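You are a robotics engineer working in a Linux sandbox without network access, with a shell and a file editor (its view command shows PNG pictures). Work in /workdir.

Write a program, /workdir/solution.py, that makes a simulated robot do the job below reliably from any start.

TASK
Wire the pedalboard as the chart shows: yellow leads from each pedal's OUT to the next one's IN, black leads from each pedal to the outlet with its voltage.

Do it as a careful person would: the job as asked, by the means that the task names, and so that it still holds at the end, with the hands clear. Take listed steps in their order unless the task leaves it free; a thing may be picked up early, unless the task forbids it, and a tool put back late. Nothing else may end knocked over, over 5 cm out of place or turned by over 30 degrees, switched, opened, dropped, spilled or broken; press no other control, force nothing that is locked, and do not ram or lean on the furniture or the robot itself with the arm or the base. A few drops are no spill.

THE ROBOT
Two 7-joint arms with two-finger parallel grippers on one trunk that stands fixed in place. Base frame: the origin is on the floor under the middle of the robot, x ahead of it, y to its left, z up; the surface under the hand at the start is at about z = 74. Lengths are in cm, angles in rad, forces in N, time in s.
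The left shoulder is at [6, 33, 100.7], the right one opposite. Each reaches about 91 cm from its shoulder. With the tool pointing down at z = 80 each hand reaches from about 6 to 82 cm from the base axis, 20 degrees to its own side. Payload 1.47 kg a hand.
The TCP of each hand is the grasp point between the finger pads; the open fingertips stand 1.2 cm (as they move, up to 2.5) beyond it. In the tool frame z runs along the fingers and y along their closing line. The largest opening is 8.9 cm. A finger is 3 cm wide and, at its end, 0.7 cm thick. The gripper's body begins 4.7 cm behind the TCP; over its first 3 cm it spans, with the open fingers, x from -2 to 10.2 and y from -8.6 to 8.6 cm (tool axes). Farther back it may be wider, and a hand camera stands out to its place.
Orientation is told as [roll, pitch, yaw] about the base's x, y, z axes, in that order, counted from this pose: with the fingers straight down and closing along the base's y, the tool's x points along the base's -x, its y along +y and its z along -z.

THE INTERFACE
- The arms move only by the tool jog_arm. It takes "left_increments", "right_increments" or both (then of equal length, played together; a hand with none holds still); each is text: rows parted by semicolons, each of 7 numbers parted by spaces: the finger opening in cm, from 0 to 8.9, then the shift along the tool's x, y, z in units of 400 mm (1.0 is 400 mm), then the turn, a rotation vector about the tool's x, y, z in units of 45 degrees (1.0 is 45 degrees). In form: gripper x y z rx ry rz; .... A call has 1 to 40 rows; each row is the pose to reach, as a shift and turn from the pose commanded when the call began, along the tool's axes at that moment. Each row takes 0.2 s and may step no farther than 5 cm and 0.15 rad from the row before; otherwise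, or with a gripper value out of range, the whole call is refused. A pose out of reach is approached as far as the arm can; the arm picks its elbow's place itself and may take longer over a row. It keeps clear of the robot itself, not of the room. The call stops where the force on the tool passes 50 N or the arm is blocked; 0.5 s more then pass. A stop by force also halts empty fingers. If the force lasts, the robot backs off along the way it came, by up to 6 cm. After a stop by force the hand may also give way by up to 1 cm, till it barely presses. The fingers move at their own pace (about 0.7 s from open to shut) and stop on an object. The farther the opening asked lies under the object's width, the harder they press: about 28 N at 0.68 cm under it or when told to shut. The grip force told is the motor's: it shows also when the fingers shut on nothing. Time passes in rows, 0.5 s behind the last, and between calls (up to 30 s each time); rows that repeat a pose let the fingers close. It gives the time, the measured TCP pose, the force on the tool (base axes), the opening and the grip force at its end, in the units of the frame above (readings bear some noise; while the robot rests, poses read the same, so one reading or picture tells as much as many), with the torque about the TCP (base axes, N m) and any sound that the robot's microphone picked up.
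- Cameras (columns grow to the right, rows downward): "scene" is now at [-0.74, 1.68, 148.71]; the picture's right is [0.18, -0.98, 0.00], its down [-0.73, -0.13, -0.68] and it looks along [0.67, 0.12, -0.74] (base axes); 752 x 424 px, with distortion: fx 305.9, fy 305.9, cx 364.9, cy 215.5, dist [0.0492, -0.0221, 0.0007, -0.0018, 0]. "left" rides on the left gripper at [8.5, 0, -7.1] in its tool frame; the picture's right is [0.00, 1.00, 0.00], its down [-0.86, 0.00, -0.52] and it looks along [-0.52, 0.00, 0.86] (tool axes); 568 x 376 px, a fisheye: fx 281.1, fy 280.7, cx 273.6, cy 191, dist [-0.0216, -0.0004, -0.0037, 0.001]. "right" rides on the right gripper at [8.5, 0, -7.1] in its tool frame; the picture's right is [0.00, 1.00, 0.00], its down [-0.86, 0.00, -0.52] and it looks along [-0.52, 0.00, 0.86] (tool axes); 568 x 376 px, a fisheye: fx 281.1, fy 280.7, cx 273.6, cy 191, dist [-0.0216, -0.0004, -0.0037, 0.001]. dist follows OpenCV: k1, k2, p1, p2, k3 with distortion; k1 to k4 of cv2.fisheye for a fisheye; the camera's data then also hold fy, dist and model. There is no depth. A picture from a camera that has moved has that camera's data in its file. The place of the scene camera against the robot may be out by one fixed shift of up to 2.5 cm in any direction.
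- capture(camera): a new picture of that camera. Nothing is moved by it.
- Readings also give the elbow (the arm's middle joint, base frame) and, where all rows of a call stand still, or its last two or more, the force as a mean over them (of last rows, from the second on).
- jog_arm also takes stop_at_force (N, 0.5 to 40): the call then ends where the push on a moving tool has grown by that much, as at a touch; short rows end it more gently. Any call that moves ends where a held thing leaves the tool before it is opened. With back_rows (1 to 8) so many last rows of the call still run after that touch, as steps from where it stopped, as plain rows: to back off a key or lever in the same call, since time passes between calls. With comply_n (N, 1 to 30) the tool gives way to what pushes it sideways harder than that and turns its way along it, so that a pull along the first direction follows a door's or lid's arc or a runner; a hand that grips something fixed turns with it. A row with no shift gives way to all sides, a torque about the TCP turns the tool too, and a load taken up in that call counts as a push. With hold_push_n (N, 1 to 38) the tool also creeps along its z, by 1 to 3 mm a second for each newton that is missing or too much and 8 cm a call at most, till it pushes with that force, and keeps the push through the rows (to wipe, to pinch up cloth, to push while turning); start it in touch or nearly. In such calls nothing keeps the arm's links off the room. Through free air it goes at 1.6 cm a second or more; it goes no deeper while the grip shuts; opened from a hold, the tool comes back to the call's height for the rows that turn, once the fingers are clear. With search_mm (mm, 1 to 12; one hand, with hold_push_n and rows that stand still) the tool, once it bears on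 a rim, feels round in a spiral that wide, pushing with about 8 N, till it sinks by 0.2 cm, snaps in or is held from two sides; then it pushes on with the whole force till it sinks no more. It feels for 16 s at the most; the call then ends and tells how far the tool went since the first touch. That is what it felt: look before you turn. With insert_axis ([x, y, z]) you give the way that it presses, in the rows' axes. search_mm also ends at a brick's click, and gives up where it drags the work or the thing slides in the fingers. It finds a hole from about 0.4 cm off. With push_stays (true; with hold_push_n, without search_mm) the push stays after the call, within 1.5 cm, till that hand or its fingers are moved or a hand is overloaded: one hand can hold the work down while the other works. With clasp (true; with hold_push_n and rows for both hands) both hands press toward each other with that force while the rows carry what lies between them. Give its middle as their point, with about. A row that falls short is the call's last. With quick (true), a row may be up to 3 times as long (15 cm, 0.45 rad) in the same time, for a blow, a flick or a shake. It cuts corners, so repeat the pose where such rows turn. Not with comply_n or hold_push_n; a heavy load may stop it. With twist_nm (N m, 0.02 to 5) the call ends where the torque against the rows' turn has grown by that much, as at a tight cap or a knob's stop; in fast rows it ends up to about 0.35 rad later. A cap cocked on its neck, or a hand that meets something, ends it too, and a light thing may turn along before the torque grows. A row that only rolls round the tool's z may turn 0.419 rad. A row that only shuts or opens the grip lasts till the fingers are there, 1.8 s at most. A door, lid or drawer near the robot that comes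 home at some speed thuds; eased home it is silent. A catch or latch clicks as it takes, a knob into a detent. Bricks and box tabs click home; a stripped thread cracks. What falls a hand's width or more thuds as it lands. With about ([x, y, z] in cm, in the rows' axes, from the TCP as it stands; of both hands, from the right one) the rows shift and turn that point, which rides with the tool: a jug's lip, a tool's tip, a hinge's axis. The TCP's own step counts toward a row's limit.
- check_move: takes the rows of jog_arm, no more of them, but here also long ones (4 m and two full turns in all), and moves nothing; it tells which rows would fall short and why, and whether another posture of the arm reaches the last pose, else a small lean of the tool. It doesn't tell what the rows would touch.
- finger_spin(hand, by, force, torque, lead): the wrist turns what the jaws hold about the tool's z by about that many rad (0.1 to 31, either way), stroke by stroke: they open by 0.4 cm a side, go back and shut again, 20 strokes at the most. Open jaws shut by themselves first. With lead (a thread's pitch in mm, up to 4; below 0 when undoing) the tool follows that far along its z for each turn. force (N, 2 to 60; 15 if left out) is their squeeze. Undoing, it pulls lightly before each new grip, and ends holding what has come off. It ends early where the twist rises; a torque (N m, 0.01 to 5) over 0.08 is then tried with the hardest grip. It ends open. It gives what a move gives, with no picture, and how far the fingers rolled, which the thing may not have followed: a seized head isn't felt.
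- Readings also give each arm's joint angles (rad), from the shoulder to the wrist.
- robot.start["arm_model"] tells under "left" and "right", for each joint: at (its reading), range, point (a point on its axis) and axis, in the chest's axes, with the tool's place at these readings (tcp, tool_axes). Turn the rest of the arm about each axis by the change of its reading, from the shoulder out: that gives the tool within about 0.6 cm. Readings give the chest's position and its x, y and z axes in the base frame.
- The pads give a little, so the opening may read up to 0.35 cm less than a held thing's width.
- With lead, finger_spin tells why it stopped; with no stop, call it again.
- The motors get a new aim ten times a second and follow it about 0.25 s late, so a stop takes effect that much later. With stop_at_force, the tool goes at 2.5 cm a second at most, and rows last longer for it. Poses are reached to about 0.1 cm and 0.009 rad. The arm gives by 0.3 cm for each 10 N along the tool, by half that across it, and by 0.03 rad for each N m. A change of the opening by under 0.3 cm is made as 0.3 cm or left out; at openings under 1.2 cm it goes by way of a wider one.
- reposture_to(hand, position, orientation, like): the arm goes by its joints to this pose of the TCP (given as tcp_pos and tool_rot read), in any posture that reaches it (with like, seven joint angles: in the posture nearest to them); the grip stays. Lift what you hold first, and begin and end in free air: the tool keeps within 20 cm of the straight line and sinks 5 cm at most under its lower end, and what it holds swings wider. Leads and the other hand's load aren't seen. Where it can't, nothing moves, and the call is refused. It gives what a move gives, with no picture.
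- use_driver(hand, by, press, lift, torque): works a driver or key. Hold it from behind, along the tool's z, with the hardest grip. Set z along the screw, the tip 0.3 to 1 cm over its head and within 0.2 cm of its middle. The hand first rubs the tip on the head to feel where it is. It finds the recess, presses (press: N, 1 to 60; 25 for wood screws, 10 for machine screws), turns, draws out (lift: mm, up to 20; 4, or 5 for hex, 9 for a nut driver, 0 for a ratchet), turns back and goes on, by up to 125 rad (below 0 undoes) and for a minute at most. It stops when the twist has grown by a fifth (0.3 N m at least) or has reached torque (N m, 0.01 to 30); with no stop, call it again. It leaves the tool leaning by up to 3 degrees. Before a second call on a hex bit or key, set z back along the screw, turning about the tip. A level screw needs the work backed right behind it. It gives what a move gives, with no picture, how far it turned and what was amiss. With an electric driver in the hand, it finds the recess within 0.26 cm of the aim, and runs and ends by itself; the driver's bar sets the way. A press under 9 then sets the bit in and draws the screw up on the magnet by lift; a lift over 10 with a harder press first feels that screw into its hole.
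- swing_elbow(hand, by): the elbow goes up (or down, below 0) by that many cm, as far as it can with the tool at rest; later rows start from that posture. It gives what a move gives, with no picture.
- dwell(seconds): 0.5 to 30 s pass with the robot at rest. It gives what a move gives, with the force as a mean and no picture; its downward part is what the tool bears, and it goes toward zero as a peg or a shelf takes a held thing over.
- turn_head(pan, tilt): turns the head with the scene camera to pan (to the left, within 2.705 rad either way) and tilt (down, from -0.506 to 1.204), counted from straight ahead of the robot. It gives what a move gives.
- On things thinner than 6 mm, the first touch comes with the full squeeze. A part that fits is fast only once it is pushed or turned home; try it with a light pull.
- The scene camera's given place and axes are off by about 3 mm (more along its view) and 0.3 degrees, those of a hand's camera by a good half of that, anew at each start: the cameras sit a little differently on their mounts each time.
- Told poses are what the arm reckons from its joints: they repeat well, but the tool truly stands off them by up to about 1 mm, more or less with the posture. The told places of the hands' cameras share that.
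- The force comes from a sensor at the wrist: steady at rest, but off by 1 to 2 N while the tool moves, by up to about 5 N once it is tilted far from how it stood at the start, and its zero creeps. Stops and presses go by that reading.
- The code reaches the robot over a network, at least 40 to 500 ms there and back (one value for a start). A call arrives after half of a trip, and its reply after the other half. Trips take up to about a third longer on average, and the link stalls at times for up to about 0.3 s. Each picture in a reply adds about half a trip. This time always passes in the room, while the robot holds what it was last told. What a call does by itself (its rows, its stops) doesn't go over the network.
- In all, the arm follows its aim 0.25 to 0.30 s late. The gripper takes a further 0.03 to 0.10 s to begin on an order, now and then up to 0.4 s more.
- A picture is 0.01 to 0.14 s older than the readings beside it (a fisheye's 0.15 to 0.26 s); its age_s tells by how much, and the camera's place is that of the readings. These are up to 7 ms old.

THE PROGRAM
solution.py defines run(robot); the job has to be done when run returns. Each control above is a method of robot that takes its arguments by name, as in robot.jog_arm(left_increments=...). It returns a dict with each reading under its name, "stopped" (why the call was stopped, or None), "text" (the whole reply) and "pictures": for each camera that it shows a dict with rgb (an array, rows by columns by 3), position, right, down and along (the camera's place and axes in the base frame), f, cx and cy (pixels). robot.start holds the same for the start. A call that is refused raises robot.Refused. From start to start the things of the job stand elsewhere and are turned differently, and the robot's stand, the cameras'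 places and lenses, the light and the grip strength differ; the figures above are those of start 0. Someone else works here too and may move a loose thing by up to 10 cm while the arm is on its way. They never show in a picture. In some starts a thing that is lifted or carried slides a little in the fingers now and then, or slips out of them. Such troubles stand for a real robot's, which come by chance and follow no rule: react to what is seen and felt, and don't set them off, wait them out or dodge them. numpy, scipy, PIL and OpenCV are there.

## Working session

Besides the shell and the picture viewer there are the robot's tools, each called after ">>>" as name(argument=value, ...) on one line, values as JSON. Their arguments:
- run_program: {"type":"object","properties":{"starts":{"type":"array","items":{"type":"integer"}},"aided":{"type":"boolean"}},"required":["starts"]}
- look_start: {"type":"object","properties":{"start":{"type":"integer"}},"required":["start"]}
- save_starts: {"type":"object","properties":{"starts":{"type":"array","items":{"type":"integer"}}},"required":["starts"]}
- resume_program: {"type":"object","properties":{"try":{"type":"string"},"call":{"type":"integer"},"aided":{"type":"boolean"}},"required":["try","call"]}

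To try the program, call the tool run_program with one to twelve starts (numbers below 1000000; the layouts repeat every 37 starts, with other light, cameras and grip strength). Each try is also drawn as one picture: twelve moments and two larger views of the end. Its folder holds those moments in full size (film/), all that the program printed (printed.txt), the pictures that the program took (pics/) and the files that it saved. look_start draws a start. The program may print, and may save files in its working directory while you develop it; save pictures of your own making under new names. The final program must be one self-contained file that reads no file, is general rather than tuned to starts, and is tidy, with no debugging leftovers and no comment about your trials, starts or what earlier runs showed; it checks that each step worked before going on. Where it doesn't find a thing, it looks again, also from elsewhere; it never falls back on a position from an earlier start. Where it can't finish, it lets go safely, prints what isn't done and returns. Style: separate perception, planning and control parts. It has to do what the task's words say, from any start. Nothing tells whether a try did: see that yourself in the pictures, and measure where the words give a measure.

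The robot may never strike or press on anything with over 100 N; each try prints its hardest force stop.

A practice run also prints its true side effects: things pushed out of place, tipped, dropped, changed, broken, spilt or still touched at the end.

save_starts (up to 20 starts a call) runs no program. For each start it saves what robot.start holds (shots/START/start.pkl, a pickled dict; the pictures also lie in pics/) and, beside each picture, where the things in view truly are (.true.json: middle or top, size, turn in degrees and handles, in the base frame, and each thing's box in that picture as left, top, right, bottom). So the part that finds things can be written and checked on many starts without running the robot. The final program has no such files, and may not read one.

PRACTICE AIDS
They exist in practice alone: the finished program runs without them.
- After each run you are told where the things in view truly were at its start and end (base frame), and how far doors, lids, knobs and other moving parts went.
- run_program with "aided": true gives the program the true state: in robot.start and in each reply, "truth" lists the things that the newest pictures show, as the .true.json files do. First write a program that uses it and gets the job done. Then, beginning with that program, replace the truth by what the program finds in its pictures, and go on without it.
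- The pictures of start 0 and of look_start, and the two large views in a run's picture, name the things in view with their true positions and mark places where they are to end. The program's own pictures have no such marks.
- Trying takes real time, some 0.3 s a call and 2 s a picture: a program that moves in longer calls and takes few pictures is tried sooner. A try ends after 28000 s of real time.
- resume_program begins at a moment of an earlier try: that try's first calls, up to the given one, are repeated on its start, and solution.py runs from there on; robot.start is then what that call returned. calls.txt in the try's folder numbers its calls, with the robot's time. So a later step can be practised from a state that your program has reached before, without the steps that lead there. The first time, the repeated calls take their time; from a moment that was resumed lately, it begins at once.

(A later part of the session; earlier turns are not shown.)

```bash
cd /workdir; for d in runs/012_*; do echo == $d; grep -c SEATED $d/log.txt; tail -1 $d/log.txt | cut -c1-60; done; grep -v -e '^  [0-9]' -e '\[shot' runs/012_start0/log.txt | sed 's/np.float64//g' | cut -c1-200 | head -90
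```

```text
== runs/012_start0
35
  1056 r travel0 t1962 r5352 [ 36.01 -52.06 103.69] err [ 0.
== runs/012_start1
37
  961 r travel0 t2110 r6977 [ 35.99 -52.07 103.76] err [-0.0
== runs/012_start13
34
  1231 r travel0 t2239 r6065 [ 36.1 -52.  103.7] err [ 0.09 
== runs/012_start26
45
  1503 r travel0 t3397 r10156 [ 35.98 -52.09 103.73] err [-0
BOARD right Board(x=(70.41191852925382), y=(13.325168046429008), heading=(-0.000173658776818122))
BOARD left Board(x=(70.62042139170825), y=(13.263979146451026), heading=(-0.002283259426732741))
LINK ('FUZZ OUT', 'PHASER IN') attempt 0 empty ['FUZZ OUT', 'PHASER IN']
FIRST 6 [-15.98  15.99] 1.91 twin [-19.73  14.68] cost -0.74 ('left', 'PHASER IN', (0.0), np.True_)
HOVER (array([ 0.03, -0.25,  0.  ]), (0.0), np.float32(1.0)) ((0.0), 2.5999999999999996, 0.1)
HOLD 1.39 [2.06 0.   2.18] [ 0.15 -0.03]
CARRY hooked False
HOLD 1.39 [ 2.21 -0.01  2.2 ] [-0.02 -0.03]
INSERT PHASER IN True off [ 0.06 -0.06 -0.  ] tilt -0.03 yaw 0.00
SEATED PHASER IN
LINK ('FUZZ OUT', 'PHASER IN') attempt 1 empty ['FUZZ OUT']
SECOND [([-16.2, -1.4], 2.1, 508.0), ([-19.6, -3.3], 2.1, 707.4), ([-7.1, 25.6], 0.8, 1.9), ([-6.4, -19.3], 1.8, 2860.3), ([-10.3, -20.0], 1.8, 2894.6)] shown 28.50
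  grasp ('left', (0.20588235294117646), np.True_, (3.104406382957503))
HOVER (array([-0.07, -0.11,  0.  ]), (-0.01), np.float32(0.92)) ((0.21008403361344538), 2.4, 0.25)
LINK ('FUZZ OUT', 'PHASER IN') attempt 2 empty ['FUZZ OUT']
SECOND [([-16.2, -1.4], 2.1, 509.2), ([-19.6, -3.3], 2.1, 704.9), ([-7.1, 25.6], 0.8, 1.8), ([-6.4, -19.3], 1.8, 2856.7), ([-10.2, -20.1], 1.8, 2893.3)] shown 28.50
  grasp ('left', (0.23529411764705882), np.True_, (4.377242716496159))
TUG ('left', array([-11.5 ,  20.95]), array([-20.,  22.]), (1.116042705241855))
LINK ('FUZZ OUT', 'PHASER IN') attempt 3 empty ['FUZZ OUT']
SECOND [([-19.7, -3.4], 2.1, 902.5), ([-16.2, -1.5], 2.1, 679.7), ([-9.2, 22.9], 0.1, 2.7), ([-6.4, -19.3], 1.8, 3152.2), ([-10.2, -20.2], 1.8, 3279.3)] shown 28.50
  grasp ('left', (0.008403361344537815), np.True_, (0.45123699176276355))
HOVER (array([-0.12,  0.01,  0.  ]), (-0.0), np.float32(1.0)) ((0.004201680672268907), 2.5999999999999996, 0.1)
HOLD 1.39 [ 2.38 -0.03  2.2 ] [0.11 0.07]
CARRY hooked False
HOLD 1.39 [ 2.49 -0.01  2.21] [-0.04  0.  ]
INSERT FUZZ OUT True off [ 3.85  0.55 -0.09] tilt -0.04 yaw -0.08
SEATED FUZZ OUT
LINK ('FUZZ OUT', 'PHASER IN') attempt 4 empty []
LINK ('PHASER OUT', 'DELAY IN') attempt 0 empty ['PHASER OUT', 'DELAY IN']
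FIRST 4 [-16.26  -1.41] 2.07 twin [-19.72  -3.28] cost 0.32 ('left', 'DELAY IN', (0.0), np.True_)
HOVER (array([-0.03, -0.13,  0.  ]), (0.01), np.float32(1.0)) ((0.0), 2.5999999999999996, 0.1)
HOLD 1.39 [ 2.03 -0.01  2.19] [ 0.02 -0.02]
CARRY hooked False
HOLD 1.39 [ 2.05 -0.02  2.2 ] [-0.07 -0.02]
INSERT DELAY IN True off [ 1.96  0.59 -0.07] tilt -0.05 yaw -0.08
SEATED DELAY IN
LINK ('PHASER OUT', 'DELAY IN') attempt 1 empty ['PHASER OUT']
SECOND [([-6.4, -19.3], 1.8, 219.6), ([-16.9, 2.6], 1.9, 2.2), ([-10.3, -20.1], 1.8, 202.6), ([-6.6, 18.4], 0.4, 490.3)] shown 28.50
  grasp ('left', (0.0), np.True_, (0.2277998644187063))
HOVER (array([ 0.02, -0.28,  0.  ]), (-0.01), np.float32(1.0)) ((0.0), 2.5999999999999996, 0.1)
HOLD 1.39 [ 2.04 -0.03  2.13] [ 0.19 -0.05]
CARRY hooked False
HOLD 1.36 [ 2.23 -0.03  2.15] [-0.2  -0.02]
INSERT PHASER OUT True off [ 3.69  0.52 -0.05] tilt -0.06 yaw -0.08
SEATED PHASER OUT
LINK ('PHASER OUT', 'DELAY IN') attempt 2 empty []
LINK ('DELAY OUT', 'REVERB IN') attempt 0 empty ['DELAY OUT', 'REVERB IN']
FIRST 4 [-10.08 -20.29] 1.77 twin [ -6.17 -19.47] cost 1.73 ('right', 'DELAY OUT', (0.0), np.True_)
HOVER (array([ 0.01, -0.15,  0.  ]), (0.02), np.float32(1.0)) ((0.0), 2.5999999999999996, 0.1)
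HOLD 1.39 [2.01 0.   2.14] [0.08 0.11]
CARRY hooked False
HOLD 1.39 [2.08 0.06 2.15] [-0.03 -0.06]
INSERT DELAY OUT False off [-0.02  0.52 -0.03] tilt -0.01 yaw -0.03
SEATED DELAY OUT
LINK ('DELAY OUT', 'REVERB IN') attempt 1 empty ['REVERB IN']
SECOND [([-5.9, 19.2], 0.5, 2156.3), ([-1.4, -19.8], 2.8, 18.8)] shown 28.50
  grasp None
TUG ('left', array([ -7.68, -18.01]), array([-21., -12.]), (3.277545691048841))
LINK ('DELAY OUT', 'REVERB IN') attempt 2 empty ['REVERB IN']
SECOND [([-7.5, -17.1], -0.8, 42.7), ([-14.7, -13.5], -0.3, 20.6), ([-5.7, 19.1], 0.5, 1793.5)] shown 28.50
SECOND [([-7.7, -16.9], -0.8, 45.0), ([-14.9, -13.4], -0.3, 43.1)] shown 24.00
SECOND [([-14.9, -13.3], -0.3, 27.3), ([-7.8, -16.9], -0.8, 40.8)] shown 28.50
SECOND [([-14.7, -13.5], -0.3, 444.6), ([-7.6, -17.0], -0.8, 102.6)] shown 28.50
TUG ('left', array([-21.87,  -8.78]), array([-22., -22.]), (1.4450303012917642))
LINK ('DELAY OUT', 'REVERB IN') attempt 3 empty ['REVERB IN']
SECOND [([-7.0, -32.6], -0.7, 33.3), ([-17.4, -30.9], -0.8, 37.3), ([-5.9, 19.2], 0.5, 1364.9), ([-7.4, 19.7], 1.9, 1310.7), ([-3.5, 19.4], -2.8, 1857.3)] shown 0.50
SECOND [([-17.5, -30.7], -0.8, 159.0), ([-7.1, -32.4], -0.7, 244.8)] shown 0.50
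SECOND [([-7.2, -32.2], -0.7, 32.2), ([-17.5, -30.6], -0.8, 36.1)] shown 0.50
SECOND [([-17.3, -30.9], -0.8, 743.1), ([-6.9, -32.6], -0.7, 126.8)] shown 28.50
TUG None
LINK ('DELAY OUT', 'REVERB IN') attempt 4 empty ['REVERB IN']
SECOND [([-17.3, -30.9], -0.8, 37.4), ([-6.9, -32.5], -0.7, 33.4), ([-5.8, 19.2], 0.5, 1329.0)] shown 0.50
SECOND [([-7.1, -32.5], -0.7, 279.9), ([-17.5, -30.8], -0.8, 209.4)] shown 0.50
SECOND [([-7.4, -32.4], -0.7, 32.7), ([-17.7, -30.7], -0.8, 36.4)] shown 0.50
SECOND [([-17.3, -30.9], -0.8, 744.9), ([-6.9, -32.5], -0.7, 128.4)] shown 0.50
TUG None
LINK ('DELAY OUT', 'REVERB IN') attempt 5 empty ['REVERB IN']
SECOND [([-6.9, -32.6], -0.7, 33.7), ([-17.3, -31.0], -0.8, 37.5), ([-5.9, 19.2], 0.5, 1475.9), ([-3.4, 19.4], -2.7, 2088.0)] shown 0.50
SECOND [([-17.5, -30.8], -0.8, 204.6), ([-7.1, -32.5], -0.7, 192.6)] shown 0.50
SECOND [([-7.2, -32.2], -0.7, 31.9), ([-17.5, -30.5], -0.8, 35.8)] shown 0.50
SECOND [([-17.3, -30.9], -0.8, 743.4), ([-6.9, -32.6], -0.7, 126.0)] shown 0.50
TUG None
LINK ('DELAY OUT', 'REVERB IN') attempt 6 empty ['REVERB IN']
SECOND [([-17.3, -30.9], -0.8, 37.0), ([-6.9, -32.5], -0.7, 33.6), ([-5.8, 19.2], 0.5, 1212.5)] shown 0.50
SECOND [([-7.1, -32.5], -0.7, 253.2), ([-17.5, -30.8], -0.8, 202.9)] shown 0.50
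SECOND [([-7.1, -32.2], -0.7, 32.2), ([-17.4, -30.5], -0.8, 36.0)] shown 0.50
SECOND [([-17.3, -30.9], -0.8, 737.1), ([-6.9, -32.6], -0.7, 122.7)] shown 0.50
TUG None
LINK ('DELAY OUT', 'REVERB IN') attempt 7 empty ['REVERB IN']
SECOND [([-6.9, -32.5], -0.7, 33.6), ([-17.3, -30.9], -0.8, 36.9)] shown 0.50
```

```bash
cd /workdir; for s in 0 1 13 26; do echo == $s; grep -e INSERT runs/012_start$s/log.txt | head -9 | cut -c8-100; done; grep -B4 -A2 -m2 INSERT runs/012_start0/log.txt | cut -c1-420 | sed 's/ q \[[^]]*\]//'; grep -B3 -A5 -m1 'INSERT DELAY OUT' runs/012_start0/log.txt | cut -c1-420 | sed 's/ q \[[^]]*\]//'
```

```text
== 0
PHASER IN True off [ 0.06 -0.06 -0.  ] tilt -0.03 yaw 0.00
FUZZ OUT True off [ 3.85  0.55 -0.09] tilt -0.04 yaw -0.08
DELAY IN True off [ 1.96  0.59 -0.07] tilt -0.05 yaw -0.08
PHASER OUT True off [ 3.69  0.52 -0.05] tilt -0.06 yaw -0.08
DELAY OUT False off [-0.02  0.52 -0.03] tilt -0.01 yaw -0.03
FUZZ 9V True off [ 6.11  0.38 -0.  ] tilt -0.03 yaw -0.05
POWER 9V True off [ 4.33  0.52 -0.01] tilt -0.04 yaw -0.04
REVERB 24V False off [ 5.72 -0.35  0.15] tilt -0.03 yaw 0.00
POWER 24V False off [ 5.94 -0.19  0.03] tilt -0.01 yaw -0.00
== 1
PHASER IN True off [ 0.1  -0.01 -0.01] tilt -0.04 yaw -0.01
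FUZZ OUT True off [ 0.16  0.05 -0.03] tilt -0.07 yaw -0.01
DELAY IN True off [0.03 0.12 0.  ] tilt -0.03 yaw -0.01
PHASER OUT True off [ 0.14 -0.01  0.  ] tilt -0.04 yaw -0.00
REVERB IN False off [-0.75 -0.   -0.05] tilt -0.04 yaw 0.01
REVERB IN False off [-2.61  0.36 -0.01] tilt -0.01 yaw 0.00
FUZZ 9V False off [ 5.9  -0.   -0.22] tilt -0.05 yaw -0.14
POWER 9V False off [1.52 0.43 0.86] tilt -0.03 yaw -0.01
PHASER 18V False off [5.63 0.14 0.13] tilt -0.04 yaw -0.06
== 13
PHASER IN True off [ 0.11 -0.03 -0.01] tilt -0.04 yaw 0.00
FUZZ OUT True off [ 0.29 -0.01  0.  ] tilt -0.03 yaw -0.00
DELAY IN False off [-0.9  -0.03 -0.01] tilt -0.04 yaw 0.01
DELAY IN True off [-0.17 -0.08  0.03] tilt -0.06 yaw 0.00
PHASER OUT True off [0.1  0.05 0.  ] tilt -0.06 yaw -0.00
REVERB IN True off [-0.16 -0.06 -0.04] tilt -0.05 yaw 0.01
DELAY OUT True off [-0.09 -0.03  0.01] tilt -0.03 yaw -0.00
FUZZ 9V True off [ 6.09  0.48 -0.11] tilt -0.05 yaw -0.08
POWER 9V False off [3.78 0.56 0.06] tilt -0.03 yaw -0.00
== 26
PHASER IN False off [-0.62  0.   -0.  ] tilt -0.02 yaw 0.00
PHASER IN False off [-0.84  0.02 -0.16] tilt -0.18 yaw -0.02
PHASER IN False off [-2.31  0.03  3.1 ] tilt -0.01 yaw -0.00
PHASER IN False off [4.62 0.32 4.15] tilt -0.03 yaw 0.09
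FUZZ OUT False off [3.53 0.67 0.95] tilt -0.13 yaw -0.08
PHASER IN False off [0.41 0.21 0.01] tilt -0.02 yaw 0.01
DELAY IN False off [-1.99  0.14 -0.05] tilt -0.02 yaw 0.00
DELAY IN False off [-2.09 -0.66 -0.08] tilt -0.00 yaw -0.00
PHASER OUT False off [ 3.07 -0.05  0.13] tilt -0.02 yaw -0.01
HOLD 1.39 [ 2.21 -0.01  2.2 ] [-0.02 -0.03]
  28 l jog2 t49 r87 [64.66 28.49 84.42] err [-0.01  0.04  0.  ] h0.00/-0.00 tilt0.094 F [ 0.2 -0.3 -0.1] gap 1.39  
  29 l jog8 t51 r95 [64.68 28.44 80.74] err [ 0.01 -0.01  0.03] h0.00/-0.00 tilt0.094 F [ 0.  -0.4  0.1] gap 1.39 stop_at_force 
  30 l jog3 t58 r117 [68.33 28.38 80.71] err [ 3.65 -0.06 -0.03] h-0.00/0.00 tilt0.063 F [-1.7 -0.5 -0.5] gap 1.39 hold_push_n,search_mm,insert_axis,about stopped in row 3 (left hand): it sank and bears again, or is held from two sides; the comm the left tool went since the first touch: [1.28, -0.04, 0.01] heard: snap
INSERT PHASER IN True off [ 0.06 -0.06 -0.  ] tilt -0.03 yaw 0.00
SEATED PHASER IN
  31 l jog1 t59 r119 [68.39 28.41 80.64] err [ 0.06  0.03 -0.07] h-0.00/-0.00 tilt0.063 F [ 0.  -0.2  0.1] gap 2.03  
--
  63 l jog2 t112 r242 [64.44 32.56 84.43] err [ 0.04  0.09 -0.04] h0.00/-0.00 tilt0.100 F [ 0.  -0.1  0.2] gap 1.39  
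  64 l jog8 t115 r251 [64.31 32.42 80.7 ] err [-0.09 -0.05  0.01] h-0.01/-0.00 tilt0.100 F [ 0.2 -0.2 -0.1] gap 1.39 stop_at_force 
  65 l jog1 t115 r254 [64.45 32.44 80.69] err [ 0.05 -0.03  0.  ] h0.00/-0.00 tilt0.093 F [ 0.   0.  -0.3] gap 1.39  
  66 l jog3 t126 r300 [71.85 33.01 80.6 ] err [ 7.4   0.57 -0.09] h-0.08/0.00 tilt0.061 F [-0.7 -1.2  0.2] gap 1.36 hold_push_n,search_mm,insert_axis,about stopped in row 3 (left hand): it sank and bears again, or is held from two sides; the comm the left tool went since the first touch: [5.06, 0.61, -0.06] heard: snap
INSERT FUZZ OUT True off [ 3.85  0.55 -0.09] tilt -0.04 yaw -0.08
SEATED FUZZ OUT
  67 l jog1 t127 r303 [71.85 33.01 80.6 ] err [0. 0. 0.] h-0.08/-0.08 tilt0.061 F [0.1 0.  0.3] gap 2.03  
  122 r jog8 t238 r641 [64.51 -1.96 80.7 ] err [-0.05 -0.09  0.03] h-0.00/-0.00 tilt0.093 F [ 0.3 -0.2 -0.5] gap 1.39 stop_at_force 
  123 r jog1 t238 r644 [64.58 -1.84 80.66] err [ 0.02  0.03 -0.01] h-0.00/-0.00 tilt0.093 F [ 0.2 -0.2 -0.3] gap 1.39  
  124 r jog3 t258 r740 [68.14 -1.35 80.64] err [ 3.56  0.49 -0.02] h-0.03/-0.00 tilt0.084 F [-7.1  1.4 -2.9] gap 1.39 hold_push_n,search_mm,insert_axis,about  the right tool went since the first touch: [0.49, 0.17, 0.1]
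INSERT DELAY OUT False off [-0.02  0.52 -0.03] tilt -0.01 yaw -0.03
  125 r jog11 t261 r758 [68.91 -1.4  80.63] err [-0.23 -0.05 -0.01] h-0.04/-0.03 tilt0.075 F [-13.7   0.   -1.5] gap 1.39 stop_at_force 
  126 r jog12 t262 r764 [68.91 -1.39 80.63] err [1.2  0.01 0.  ] h-0.04/-0.04 tilt0.076 F [-0.7  0.8 -1.3] gap 1.39 stop_at_force stopped in row 4 (right hand): the force on the tool changed by as much as was asked; the 
SEATED DELAY OUT
  127 r jog1 t263 r768 [68.98 -1.42 80.69] err [ 0.07 -0.03  0.06] h-0.04/-0.04 tilt0.079 F [ 0.2 -0.1 -0.5] gap 2.09  
  128 r jog4 t265 r771 [68.08 -1.84 92.99] err [-0.01  0.03 -0.01] h-0.04/-0.04 tilt0.079 F [0.1 0.3 0.2] gap 2.09  
```

```bash
cd /workdir; ls; wc -l src/*.py dev/*.py; cat build.py; cat dev/hooks.py
```

```text
build.py
dev
mont.py
pics
runs
shots
solution.py
src
start0
stats.py
v
  168 src/00_head.py
  151 src/10_view.py
  181 src/20_table.py
   56 src/25_hand.py
  182 src/30_plan.py
  114 src/40_control.py
  342 src/50_job.py
   50 dev/base.py
   35 dev/cam.py
   19 dev/e1.py
   29 dev/e2.py
   47 dev/e3.py
   24 dev/e4.py
   40 dev/e5.py
   22 dev/e6.py
   10 dev/e7.py
   17 dev/hooks.py
   28 dev/rough.py
   22 dev/t_held.py
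   15 dev/t_plan.py
   35 dev/t_plug.py
   49 dev/t_sock.py
   27 dev/util.py
   11 dev/vshots.py
 1674 total
import sys,glob,re
dev='final' not in sys.argv
extra=[a for a in sys.argv[1:] if a.endswith('.py')]
parts=[]
for f in sorted(glob.glob('/workdir/src/*.py')):
    parts.append(open(f).read().strip('\n'))
    if dev and f.endswith('00_head.py'): parts.append(open('/workdir/dev/hooks.py').read())
parts+=[open(f).read() for f in extra]
s='\n\n\n'.join(parts)+'\n'
if not dev:
    s=''.join(l for l in s.splitlines(True) if '#DEV' not in l).replace('except self.robot.Refused as why:','except self.robot.Refused:')
compile(s,'solution.py','exec')
open('/workdir/solution.py','w').write(s)
import pickle, time, os
np.set_printoptions(precision=2, suppress=True, linewidth=220)
_N = [0]; _T0 = time.time(); _CALLS=[0]
def log(*a):
    a = [f'{x:.2f}' if isinstance(x, (float, np.floating)) else x for x in a]
    print(*a, file=open('log.txt', 'a'))
def keep(arm, picture):
    _CALLS[0]+=1
    p = dict(picture); p['cam'] = arm.hand
    p['state'] = {k: v for k, v in arm.reading.items() if k not in ('pictures', 'arm_model')}
    pickle.dump(p, open(f'shot{_N[0]:03d}.pkl', 'wb')); log(f'  [shot {_N[0]} call {_CALLS[0]}]'); _N[0] += 1
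def told(arm, what, n, goal, options):
    _CALLS[0]+=1
    r = arm.reading; p = arm.pose
    extra = [l[:110] for l in r['text'].splitlines() if 'heard' in l or 'went since' in l]
    log(f'  {_CALLS[0]} {arm.hand[0]} {what}{n} t{r["t"]:.0f} r{time.time()-_T0:.0f}', p.at, 'err', p.at - goal.at, f'h{p.heading:.2f}/{goal.heading:.2f} tilt{p.tilt:.3f}',
        'F', arm.read('force').round(1), 'gap', arm.gap, 'q', arm.read('joint angles').round(1), ','.join(options), (r['stopped'] or '')[:90], *extra)
```

```bash
cd /workdir; cat src/00_head.py src/40_control.py
```

```text
"""Wire a pedalboard: three yellow patch leads and four black power leads.

Lengths are in cm and angles in rad, in the robot's base frame. The board's own
frame has u into the pedals' front faces and v along them, to the left.
A plug is held by its barrel with the hand camera over its pin.
"""
import functools
import itertools
from dataclasses import dataclass

import cv2
import numpy as np
from scipy import ndimage
from scipy.optimize import least_squares
from scipy.spatial.transform import Rotation

# ------------------------------------------------------------------ the things


@dataclass(frozen=True)
class Kind:
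    """The build of one kind of lead."""
    name: str
    pin: float          # length of the metal pin
    pin_radius: float
    radius: float       # of the barrel
    cord: float         # length from boot to boot
    cord_radius: float


PATCH = Kind('patch', 3.0, 0.32, 0.7, 25.5, 0.27)
POWER = Kind('power', 1.0, 0.275, 0.6, 32.0, 0.18)
BARREL, BOOT = 2.6, 1.0

TABLE_Z = 74.0
SOCKET_RISE, PEDAL_RISE, KNOB_RISE = 4.73, 7.0, 8.8
BOARD_HALF, BOARD_DEPTH = 28.4, 12.5
FOOT = (1.8, 26.7)

# The pedals in signal order: name, supply, place along the board, hue of the case.
PEDALS = (('FUZZ', '9V', 22.4, 18), ('PHASER', '18V', 12.0, 122),
          ('DELAY', '12V', -12.0, 215), ('REVERB', '24V', -22.4, 280))
OUTLETS = {'9V': 4.65, '18V': 1.55, '12V': -1.55, '24V': -4.65}
SOCKETS = {f'POWER {volts}': v for volts, v in OUTLETS.items()}
for _name, _volts, _v, _ in PEDALS:
    SOCKETS.update({f'{_name} IN': _v + 3.2, f'{_name} {_volts}': _v, f'{_name} OUT': _v - 3.2})


@dataclass(frozen=True)
class Link:
    """One lead of the chart."""
    kind: Kind
    sockets: tuple

    @property
    def place(self):
        return np.mean([SOCKETS[socket] for socket in self.sockets])


# The power leads go from the outside in, so that no cord hangs before an outlet still to be used.
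CHART = ([Link(PATCH, (f'{a[0]} OUT', f'{b[0]} IN')) for a, b in zip(PEDALS, PEDALS[1:])]
         + [Link(POWER, (f'{PEDALS[k][0]} {PEDALS[k][1]}', f'POWER {PEDALS[k][1]}')) for k in (0, 1, 3, 2)])

# The gripper, in its tool frame.
PAD_HALF, FINGER_REACH, FINGER_THICK = 1.6, 2.5, 0.7
WIDE = 8.9
HANDS = ('left', 'right')

# -------------------------------------------------------------------- geometry

TOOL_DOWN = np.diag([-1.0, 1.0, -1.0])
UP = np.array([0.0, 0.0, 1.0])


def wrap(angle):
    return (angle + np.pi) % (2 * np.pi) - np.pi


def ahead(heading):
    """The level unit vector with this heading."""
    return np.stack(np.broadcast_arrays(np.cos(heading), np.sin(heading), 0.0), -1)


def bearing(vector):
    return np.arctan2(vector[..., 1], vector[..., 0])


def tool_axes(roll_pitch_yaw):
    return Rotation.from_euler('xyz', roll_pitch_yaw).as_matrix() @ TOOL_DOWN


@dataclass
class Pose:
    """A TCP pose: the heading of the camera's side, and the fingers' tilt that way."""
    at: np.ndarray
    heading: float
    tilt: float = 0.0

    @property
    def axes(self):
        return tool_axes([0.0, self.tilt, self.heading + np.pi])

    def moved(self, shift):
        return Pose(self.at + shift, self.heading, self.tilt)

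    def risen(self, rise):
        return Pose(np.r_[self.at[:2], TABLE_Z + rise], self.heading, self.tilt)

    def toward(self, other, share):
        return Pose(*(a + share * (b - a) for a, b in ((self.at, other.at), (self.heading, other.heading),
                                                       (self.tilt, other.tilt))))


@dataclass
class Board:
    """Where the middle of the pedals' front faces stands, and which way they face."""
    x: float
    y: float
    heading: float

    def point(self, u, v, rise=0.0):
        c, s = np.cos(self.heading), np.sin(self.heading)
        return np.stack(np.broadcast_arrays(self.x + u * c - v * s, self.y + u * s + v * c, TABLE_Z + rise), -1)

    def local(self, point):
        c, s = np.cos(self.heading), np.sin(self.heading)
        dx, dy = point[..., 0] - self.x, point[..., 1] - self.y
        return dx * c + dy * s, dy * c - dx * s

    def socket(self, name):
        return self.point(0.0, SOCKETS[name], SOCKET_RISE)

    def distance(self, point):
        """The level distance from the board's outline."""
        u, v = self.local(point)
        return np.hypot(np.maximum(np.maximum(-u, u - BOARD_DEPTH), 0), np.maximum(abs(v) - BOARD_HALF, 0))


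@dataclass(eq=False)
class Plug:
    """A loose plug; its shoulder is where the pin leaves the barrel."""
    kind: Kind
    shoulder: np.ndarray
    heading: float
    score: float = 0.0
    range: float = 0.0

    def along(self, distance):
        return self.shoulder + np.multiply.outer(distance, ahead(self.heading))

    @property
    def middle(self):
        return self.along(-BARREL / 2)

    @property
    def tail(self):
        return self.along(-BARREL - BOOT)



    def overlaps(self, other):
        """Whether both are sightings of the same barrel."""
        way = (other.middle - self.middle)[:2]
        along = way @ ahead(self.heading)[:2]
        return abs(along) < 2.2 and way @ way - along ** 2 < 0.9 ** 2

    def is_like(self, other, within=1.2):
        return np.linalg.norm(other.middle - self.middle) < within and abs(wrap(other.heading - self.heading)) < 0.5
# --------------------------------------------------------------------- control


class Arm:
    """One arm with its gripper and its camera."""
    MOST_ROWS, MOST_TURN = 40, 0.14

    def __init__(self, robot, hand):
        self.robot, self.hand = robot, hand
        self.side = 1 if hand == 'left' else -1
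        self.shoulder = np.array(robot.start['chest position']) + [6.0, 33.0 * self.side, 0.0]
        self.reading, self.opening = robot.start, WIDE
        self.turn = -np.pi * self.side
        self.sightings = [0.0]

    def read(self, name):
        return np.array(self.reading[f'{self.hand}_{name}'], float)

    @property
    def axes(self):
        return tool_axes(self.read('tool_rot'))

    @property
    def pose(self):
        """The measured pose; its heading counts whole turns of the wrist."""
        x = self.axes[:, 0]
        return Pose(self.read('tcp_pos'), self.turn + wrap(bearing(x) - self.turn), np.arcsin(x[2]))

    @property
    def gap(self):
        return float(self.read('finger_gap'))

    @property
    def camera_bias(self):
        """How far to the side of the fingers' middle this camera shows the plugs held there."""
        return float(np.median(self.sightings))

    def heard(self, sound):
        return any('heard' in line and sound in line for line in self.reading['text'].splitlines())

    def look(self):
        picture = self.robot.capture(camera=self.hand)['pictures'][self.hand]
        keep(self, picture)  #DEV
        return View(picture, self.read('tcp_pos'), self.axes, self.gap)

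    def jog(self, poses, **options):
        """Play one row for each pose; True unless the call was stopped."""
        at, axes = self.read('tcp_pos'), self.axes
        rows = []
        for pose in poses:
            shift = axes.T @ (pose.at - at) / 40
            turn = Rotation.from_matrix(axes.T @ pose.axes).as_rotvec() / (np.pi / 4)
            rows.append(' '.join(f'{value:.6f}' for value in (self.opening, *shift, *turn)))
        self.reading = self.robot.jog_arm(**{f'{self.hand}_increments': '; '.join(rows)}, **options)
        at, heading = self.read('tcp_pos'), bearing(self.axes[:, 0])
        self.turn = min(poses, key=lambda p: np.linalg.norm(p.at - at) + 10 * abs(wrap(p.heading - heading))).heading
        told(self, 'jog', len(rows), poses[-1], options)  #DEV
        return not self.reading['stopped']

    def move(self, *waypoints, opening=None, step=4.0, **options):
        """Go through the waypoints in straight lines; True if the last one was reached."""
        self.opening = self.opening if opening is None else opening
        poses, last = [], self.pose
        for goal in waypoints:
            turn = np.hypot(goal.heading - last.heading, goal.tilt - last.tilt)
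            count = int(np.ceil(max(np.linalg.norm(goal.at - last.at) / step, turn / self.MOST_TURN, 1)))
            poses += [last.toward(goal, k / count) for k in range(1, count + 1)]
            last = goal
        for first in range(0, len(poses), self.MOST_ROWS):
            if not self.jog(poses[first:first + self.MOST_ROWS], **options):
                return False
        return self.is_at(last)

    def is_at(self, pose, within=0.5):
        now = self.pose
        return np.linalg.norm(now.at - pose.at) < within and abs(now.heading - pose.heading) < 0.05

    def grip(self, opening):
        self.move(self.pose, opening=opening)

    def travel(self, pose):
        """Take the empty hand to a pose well above the table, with the elbow up and the wrist unwound."""
        azimuth = bearing(pose.at - self.shoulder)
        roll = np.clip(pose.heading - azimuth, -3.0, 3.0)
        like = [-self.side * azimuth, 0.3, 0.0, 2.0, 0.0, 0.7, self.side * roll]
        try:
            self.reading = self.robot.reposture_to(hand=self.hand, position=pose.at.tolist(), like=like,
                                                   orientation=[0.0, pose.tilt, float(wrap(pose.heading + np.pi))])
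        except self.robot.Refused as why:
            log('REFUSED', why)  #DEV
            return self.move(pose)
        self.turn = pose.heading
        told(self, 'travel', 0, pose, {})  #DEV
        return self.is_at(pose)

    def settle(self, pose):
        """Take out what the last move left over."""
        for _ in range(2):
            if np.linalg.norm(self.pose.at - pose.at) > 0.06:
                self.jog([pose])

    def lower(self, pose, force=8.0):
        """Come down to the pose, feeling over the last stretch; gives how far above it the hand ended."""
        if self.pose.at[2] > pose.at[2] + 2.5:
            self.move(pose.moved(2.0 * UP), step=2.5)
        self.move(pose, step=0.5, stop_at_force=force)
        return self.pose.at[2] - pose.at[2]

    def rise(self, rise):
        """Go straight up to this height, as far as the arm reaches."""
        pose = self.pose
        if pose.at[2] < TABLE_Z + rise - 0.5:
            clear = pose.risen(min(rise, max(pose.at[2] - TABLE_Z, 12.0)))
            self.move(clear, within_reach(self.shoulder, pose.risen(rise)))
```

```bash
cd /workdir; cat src/50_job.py
```

```text
# --------------------------------------------------------------------- the job


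class Job:
    """Wires the chart lead by lead, with one hand at a time."""
    TRIES = 10

    def __init__(self, robot):
        self.arms = {hand: Arm(robot, hand) for hand in HANDS}
        self.parked = set()
        self.board, self.boards = None, {}
        self.taken = set()
        self.table = None
        self.bystanders = {link: [] for link in CHART}
        self.misses = []

    # ---- moving about

    def go(self, arm, pose):
        """Bring this empty hand to a pose above the table, with the other one out of the way."""
        for other in self.arms.values():
            if other is not arm:
                self.park(other)
        self.parked.discard(arm.hand)
        arm.rise(TRAVEL_RISE)
        above = within_reach(arm.shoulder, pose.risen(max(pose.at[2] - TABLE_Z, TRAVEL_RISE)))
        return arm.travel(above)

    def park(self, arm):
        if arm.hand not in self.parked:
            arm.rise(TRAVEL_RISE)
            arm.travel(Pose(arm.shoulder + [30.0, 19.0 * arm.side, 3.0], 0.5 * arm.side, 0.2))
            self.parked.add(arm.hand)

    def look_from(self, arm, pose):
        self.go(arm, pose)
        pose = within_reach(arm.shoulder, pose)
        if arm.opening < WIDE or not arm.is_at(pose):
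            arm.move(pose, pose, opening=WIDE)
        return arm.look()

    def nearest_arm(self, point):
        return min(self.arms.values(), key=lambda arm: np.linalg.norm(point - arm.shoulder))

    # ---- looking

    def find_board(self):
        views = []
        for x, y in ((52, 30), (52, -15), (62, 8), (42, 8), (60, 45), (60, -35)):
            spot = np.array([x, y, TABLE_Z + 26.0])
            views.append(self.look_from(self.nearest_arm(spot), Pose(spot, 0.0, 0.55)))
            self.board = spot_board(views) if len(views) > 1 else None
            if self.board and all([self.measure(arm) for arm in reversed(self.arms.values())]):
                return True
        return False

    def measure(self, arm):
        """Find the sockets with this hand's own camera, so that its errors cancel when it inserts."""
        for u, v in ((-13, 15), (-14, 19), (-15, 9), (-16, 0)):
            pose = Pose(self.board.point(u, arm.side * v, 11.0 if self.taken else 9.5), self.board.heading, 0.65)
            board = measure_board(self.look_from(arm, pose), self.board, self.taken)
            log('BOARD', arm.hand, board)  #DEV
            if board:
                self.board = self.boards[arm.hand] = board
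                return True
        return False

    def survey(self, u, v):
        spot = self.board.point(u, v, 25.5)
        arm = self.nearest_arm(spot)
        self.table = TableMap(self.look_from(arm, Pose(spot, self.board.heading, 0.33)), self.boards[arm.hand])
        return self.table

    def loose_plugs(self, table, kind):
        seated = [table.view.flatten(table.board.point(-BARREL / 2, SOCKETS[socket], SOCKET_RISE), table.Z)
                  for socket in self.taken]
        return [plug for plug in table.plugs(kind) if all(np.linalg.norm(plug.middle - at) > 1.5 for at in seated)]

    def best_grasp(self, table, plug, socket):
        grasps = [plan_grasp(table, plug, socket, arm, self.taken) for arm in self.arms.values()]
        grasps = [grasp for grasp in grasps if grasp]
        for grasp in grasps:
            grasp.cost += 0.004 * np.linalg.norm(plug.middle - self.arms[grasp.hand].shoulder) + self.missed(plug)
        return min(grasps, key=lambda grasp: grasp.cost, default=None)

    def missed(self, plug):
        return sum(plug.is_like(miss) for miss in self.misses)

    # ---- one lead

    def wire(self, link):
        for attempt in range(self.TRIES):
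            empty = [socket for socket in link.sockets if socket not in self.taken]
            log('LINK', link.sockets, 'attempt', attempt, 'empty', empty)  #DEV
            if len(empty) == 2:
                self.first_end(link)
            elif empty:
                self.second_end(link, next(iter(set(link.sockets) - set(empty))), empty[0], attempt)
            else:
                return

    def first_end(self, link):
        """Take a loose lead of the right kind and put one of its plugs in."""
        side, patch = np.sign(link.place), link.kind is PATCH
        spots = [(-21, link.place), (-21, link.place + 16), (-21, link.place - 16)] if patch else [(-16, 29 * side)]
        for u, v in spots + [(-22, 26 * side), (-8, 34 * side), (-20, 0), (-16, -29 * side)]:
            table = self.survey(u, v)
            plugs = self.loose_plugs(table, link.kind)
            choices = [self.rate_first(table, link, plug, plugs) for plug in plugs if plug.range < 48]
            choices = sorted(filter(None, choices), key=lambda choice: choice[0])
            if choices:
                break
        else:
            return
        cost, plug, twin, grasp = choices[0]
        log('FIRST', len(plugs), np.array(table.board.local(plug.middle)), plug.heading, 'twin', twin and np.array(table.board.local(twin.middle)), 'cost', cost, grasp and (grasp.hand, grasp.socket, grasp.crowding, grasp.direct))  #DEV
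        self.bystanders[link] = [other for other in plugs if other not in (plug, twin)]
        if not grasp or self.missed(plug) > 1:
            path, _ = table.follow(link.kind, plug.tail, plug.heading + np.pi)
            if self.tug(table, link.kind, path[:40][::-1], 0.0, False) or not grasp:
                return
        self.place(grasp, None, not patch and may_be_hooked(table, plug, twin))

    def rate_first(self, table, link, plug, plugs):
        """The cost of beginning the link with this plug, with the plug, its twin and the grasp."""
        twin = find_twin(table, plug, plugs)
        unfinished = any(len(self.taken & set(other.sockets)) == 1 for other in CHART if other.kind is link.kind)
        if unfinished and not twin:
            return None
        right_hand = bool(twin) and (twin.middle - plug.middle) @ ahead(plug.heading + np.pi / 2) > 0
        socket = link.sockets[1] if link.kind is PATCH and right_hand else link.sockets[0]
        grasp = self.best_grasp(table, plug, socket)
        v = table.board.local(plug.middle)[1]
        if link.kind is PATCH:
            cost = -0.06 * v + 0.25 * (not right_hand)
        else:
            cost = 0.05 * abs(v) + 2.0 * (v * link.place < 0)
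        return cost + 0.5 * (not twin) + (grasp.cost if grasp else 6.0), plug, twin, grasp

    def second_end(self, link, anchor, socket, attempt):
        """Follow the cord from the seated plug to the other one, and put that in."""
        kind, v = link.kind, SOCKETS[anchor]
        side, lost = np.sign(v), None
        for u, shift in ((-20, 3 if kind is PATCH else 8), (-12, 16), (-23, -10), (-26, 8)):
            table = self.survey(u, v + side * shift)
            plugs = self.loose_plugs(table, kind)
            tail = table.board.point(-BARREL - BOOT, v, SOCKET_RISE)
            heading = table.board.heading + np.pi
            shown, reached = table.follow(kind, tail, heading, plugs)
            costs = [cost + 5 * any(plug.is_like(other) for other in self.bystanders[link])
                     for plug, (cost, _) in zip(plugs, reached)]
            log('SECOND', [(np.array(table.board.local(p.middle)).round(1).tolist(), round(float(p.heading), 1), round(float(c), 1)) for p, c in zip(plugs, costs)], 'shown', len(shown) / 2)  #DEV
            if not lost or len(shown) > len(lost[1]):
                lost = table, shown
            if min(costs, default=np.inf) < 20:
                break
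        else:
            table, shown = lost
            self.tug(table, kind, shown, max(kind.cord - 0.5 * len(shown), 1.0), True)
            return
        plug, path = plugs[np.argmin(costs)], reached[np.argmin(costs)][1]
        grasp = self.best_grasp(table, plug, socket)
        log('  grasp', grasp and (grasp.hand, grasp.crowding, grasp.direct, grasp.cost))  #DEV
        if not grasp or self.missed(plug) > (grasp.crowding < CROWDED):
            if self.tug(table, kind, path, 0.0, True) or not grasp:
                return
        self.place(grasp, tail, False)

    # ---- one plug

    def place(self, grasp, tether, hooked):
        """Pick the plug up and seat it; tether is where its cord's other end is fast, if it is."""
        arm, socket = self.arms[grasp.hand], grasp.socket
        held = self.pick(arm, grasp)
        if not held:
            self.misses.append(grasp.plug)
            arm.rise(TRAVEL_RISE)
            return
        if grasp.direct and self.carry(arm, held, socket, tether, hooked):
            held = self.check_hold(arm, held)
            if not held:
                arm.grip(2.6)
                return
            if self.insert(arm, held, socket):
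                self.taken.add(socket)
                log('SEATED', socket)  #DEV
                self.let_go(arm, held.kind)
                return
        self.set_down(arm, held, socket, tether)

    def pick(self, arm, grasp):
        """Look again from just above the plug, then take it; gives the hold, or None."""
        self.go(arm, grasp.pose)
        if not arm.move(grasp.pose.risen(HOVER_RISE), opening=2.8):
            return None
        table = TableMap(arm.look(), self.boards[arm.hand])
        plugs = [plug for plug in table.plugs(grasp.plug.kind) if plug.is_like(grasp.plug, 1.6)]
        close = plugs and plan_grasp(table, plugs[0], grasp.socket, arm, self.taken)
        log('HOVER', plugs and (plugs[0].shoulder - grasp.plug.shoulder, round(plugs[0].heading - grasp.plug.heading, 2), round(plugs[0].score, 2)), close and (close.crowding, close.opening, close.pose.tilt))  #DEV
        if not close or (close.crowding > CROWDED and not self.missed(grasp.plug)):
            return None
        plug, pose = close.plug, close.pose
        pose.heading = grasp.pose.heading + wrap(pose.heading - grasp.pose.heading)
        arm.move(pose.moved(5.0 * UP), pose.moved(2.0 * UP), opening=close.opening, step=2.5)
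        if arm.lower(pose) > 0.3:
            return None
        arm.grip(0.0)
        shoulder = (plug.shoulder - arm.pose.at) @ arm.axes
        held = Held(plug.kind, np.array([shoulder[0], arm.camera_bias, shoulder[2]]), arm.pose.tilt)
        held = self.check_hold(arm, held)
        if not held or not 1.85 < held.shoulder[0] < 2.9:
            self.let_go(arm, plug.kind)
            return None
        return held

    def check_hold(self, arm, held):
        """The hold as the hand's camera shows it now, or None if the plug is not in the fingers."""
        seen = abs(arm.gap - 2 * held.kind.radius) < 0.25 and measure_held(arm.look(), held)
        log('HOLD', arm.gap, held.shoulder, np.array(seen))  #DEV
        if not seen:
            return None
        arm.sightings.append(held.shoulder[1] + seen[1])
        shoulder = held.shoulder + seen[0] * held.way
        shoulder[1] = arm.camera_bias
        return Held(held.kind, shoulder, held.tilt)

    def carry(self, arm, held, socket, tether, hooked):
        """Take the held plug to just before and above its socket, ready to stop if the cord snags."""
        board, start = self.boards[arm.hand], arm.pose
        (u, v), goal = board.local(start.at), SOCKETS[socket]
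        before = held.pose_for(board.point(-held.kind.pin - 2.6, goal, CARRY_RISE), board.heading)
        path = [start.risen(before.at[2] - TABLE_Z)]
        if hooked:
            path.append(within_reach(arm.shoulder, Pose(board.point(-21, v, 33), start.heading, start.tilt)))
        elif u > -7:
            path.append(path[0].moved(-(u + 8) * ahead(board.heading)))
        if tether is None:
            path.append(held.pose_for(board.point(-11, goal, CARRY_RISE), board.heading))
        log('CARRY hooked', hooked)  #DEV
        return arm.move(*path, before, step=0.5, stop_at_force=5.0 if tether is not None else 8.0)

    def insert(self, arm, held, socket):
        """Feel the pin into the socket and push it home; else come back out and give False."""
        board = self.boards[arm.hand]
        inward = ahead(board.heading)
        home = held.pose_for(board.socket(socket), board.heading)
        near = home.moved(-(held.kind.pin + 0.6) * inward)
        arm.move(near.risen(arm.pose.at[2] - TABLE_Z), step=2.0)
        for search in (4, 8):
            arm.move(near, step=0.5, stop_at_force=8.0)
            arm.settle(near)
            tip = held.shoulder + held.kind.pin * held.way
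            arm.jog([arm.pose] * 3, hold_push_n=25, search_mm=search, insert_axis=held.way.tolist(), about=tip.tolist())
            snapped, short = arm.heard('snap'), (home.at - arm.pose.at) @ inward
            log('INSERT', socket, snapped, 'off', arm.pose.at - home.at, 'tilt', arm.pose.tilt - held.tilt, 'yaw', arm.pose.heading - home.heading)  #DEV
            if snapped and short < 0.6:
                return True
            if short < 0.5 and self.is_fast(arm, inward):
                return True
            arm.move(arm.pose.moved(-(held.kind.pin + 0.6 - short) * inward), step=0.5)
        arm.move(arm.pose.moved(-1.5 * inward), arm.pose.moved(-1.5 * inward + 4.0 * UP), step=1.5)
        return False

    @staticmethod
    def is_fast(arm, inward):
        """Push the plug on firmly, then try it with a light pull."""
        arm.move(arm.pose.moved(1.0 * inward), step=0.1, stop_at_force=35.0)
        snapped, deepest = arm.heard('snap'), arm.pose
        if snapped:
            return True
        arm.move(deepest.moved(-1.2 * inward), step=0.1, stop_at_force=3.0)
        return (deepest.at - arm.pose.at) @ inward < 0.8

    @staticmethod
    def let_go(arm, kind):
        arm.grip(2 * kind.radius + 0.7)
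        arm.rise(TRAVEL_RISE)

    def set_down(self, arm, held, socket, tether):
        """Lay the held plug on bare table, where a hand that reaches its socket can take it anew."""
        board = self.boards[arm.hand]
        shoulders = [arm.shoulder, self.nearest_arm(board.socket(socket)).shoulder]
        spot = plan_set_down(self.table, arm.pose.at, shoulders, tether is not None and (tether, held.kind.cord - 7))
        log('SETDOWN', np.array(board.local(spot)))  #DEV
        pose = held.pose_for(spot + 1.3 * ahead(board.heading) + held.kind.radius * UP, board.heading)
        height = CARRY_RISE + FINGER_REACH
        arm.move(arm.pose.risen(height), pose.risen(height), step=0.5, stop_at_force=8.0)
        arm.lower(arm.pose.risen(pose.at[2] - TABLE_Z + 0.1), 5.0)
        self.let_go(arm, held.kind)

    def tug(self, table, kind, path, unseen, anchored):
        """Draw a plug that can't be taken where it lies onto bare table, by its cord."""
        tugs = [plan_tug(table, kind, path, unseen, anchored, arm, self.taken) for arm in self.arms.values()]
        tug = min(filter(None, tugs), key=lambda tug: tug.cost, default=None)
        log('TUG', tug and (tug.hand, np.array(table.board.local(tug.pinch.at)), np.array(table.board.local(tug.goal.at)), tug.cost))  #DEV
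        if not tug:
            return False
        arm = self.arms[tug.hand]
        self.go(arm, tug.pinch)
        arm.move(tug.pinch.risen(HOVER_RISE), opening=2.0)
        if arm.lower(tug.pinch.moved(-0.15 * UP), 3.0) < 1.0:
            arm.grip(0.0)
            arm.move(arm.pose.risen(6.5), tug.goal.risen(6.5), tug.goal.moved(0.6 * UP), step=0.5, stop_at_force=5.0)
            arm.grip(2.0)
        arm.rise(TRAVEL_RISE)
        return True

    # ---- the whole board

    def inspect(self):
        """Look down on the row of plugs, and strike off those that are not there."""
        for place in (17.0, 0.0, -17.0):
            spot = self.board.point(-6.5, place, 16.0)
            arm = self.nearest_arm(spot)
            view = self.look_from(arm, Pose(spot, self.board.heading, 0.55))
            for link in CHART:
                for socket in link.sockets:
                    if abs(SOCKETS[socket] - place) < 8.5 and not shows_seated(view, self.boards[arm.hand], socket, link.kind):
                        log('NOT SEATED', socket)  #DEV
                        self.taken.discard(socket)

    def left_over(self):
        return [link for link in CHART if not self.taken >= set(link.sockets)]

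    def run(self):
        if self.find_board():
            for _ in range(2):
                for link in self.left_over():
                    self.wire(link)
                self.inspect()
                if not self.left_over():
                    break
        else:
            print('The pedalboard was not found.')
        for arm in self.arms.values():
            self.park(arm)
        for link in self.left_over():
            print(f'Not done: the {link.kind.name} lead from {link.sockets[0]} to {link.sockets[1]}.')


def run(robot):
    Job(robot).run()
```

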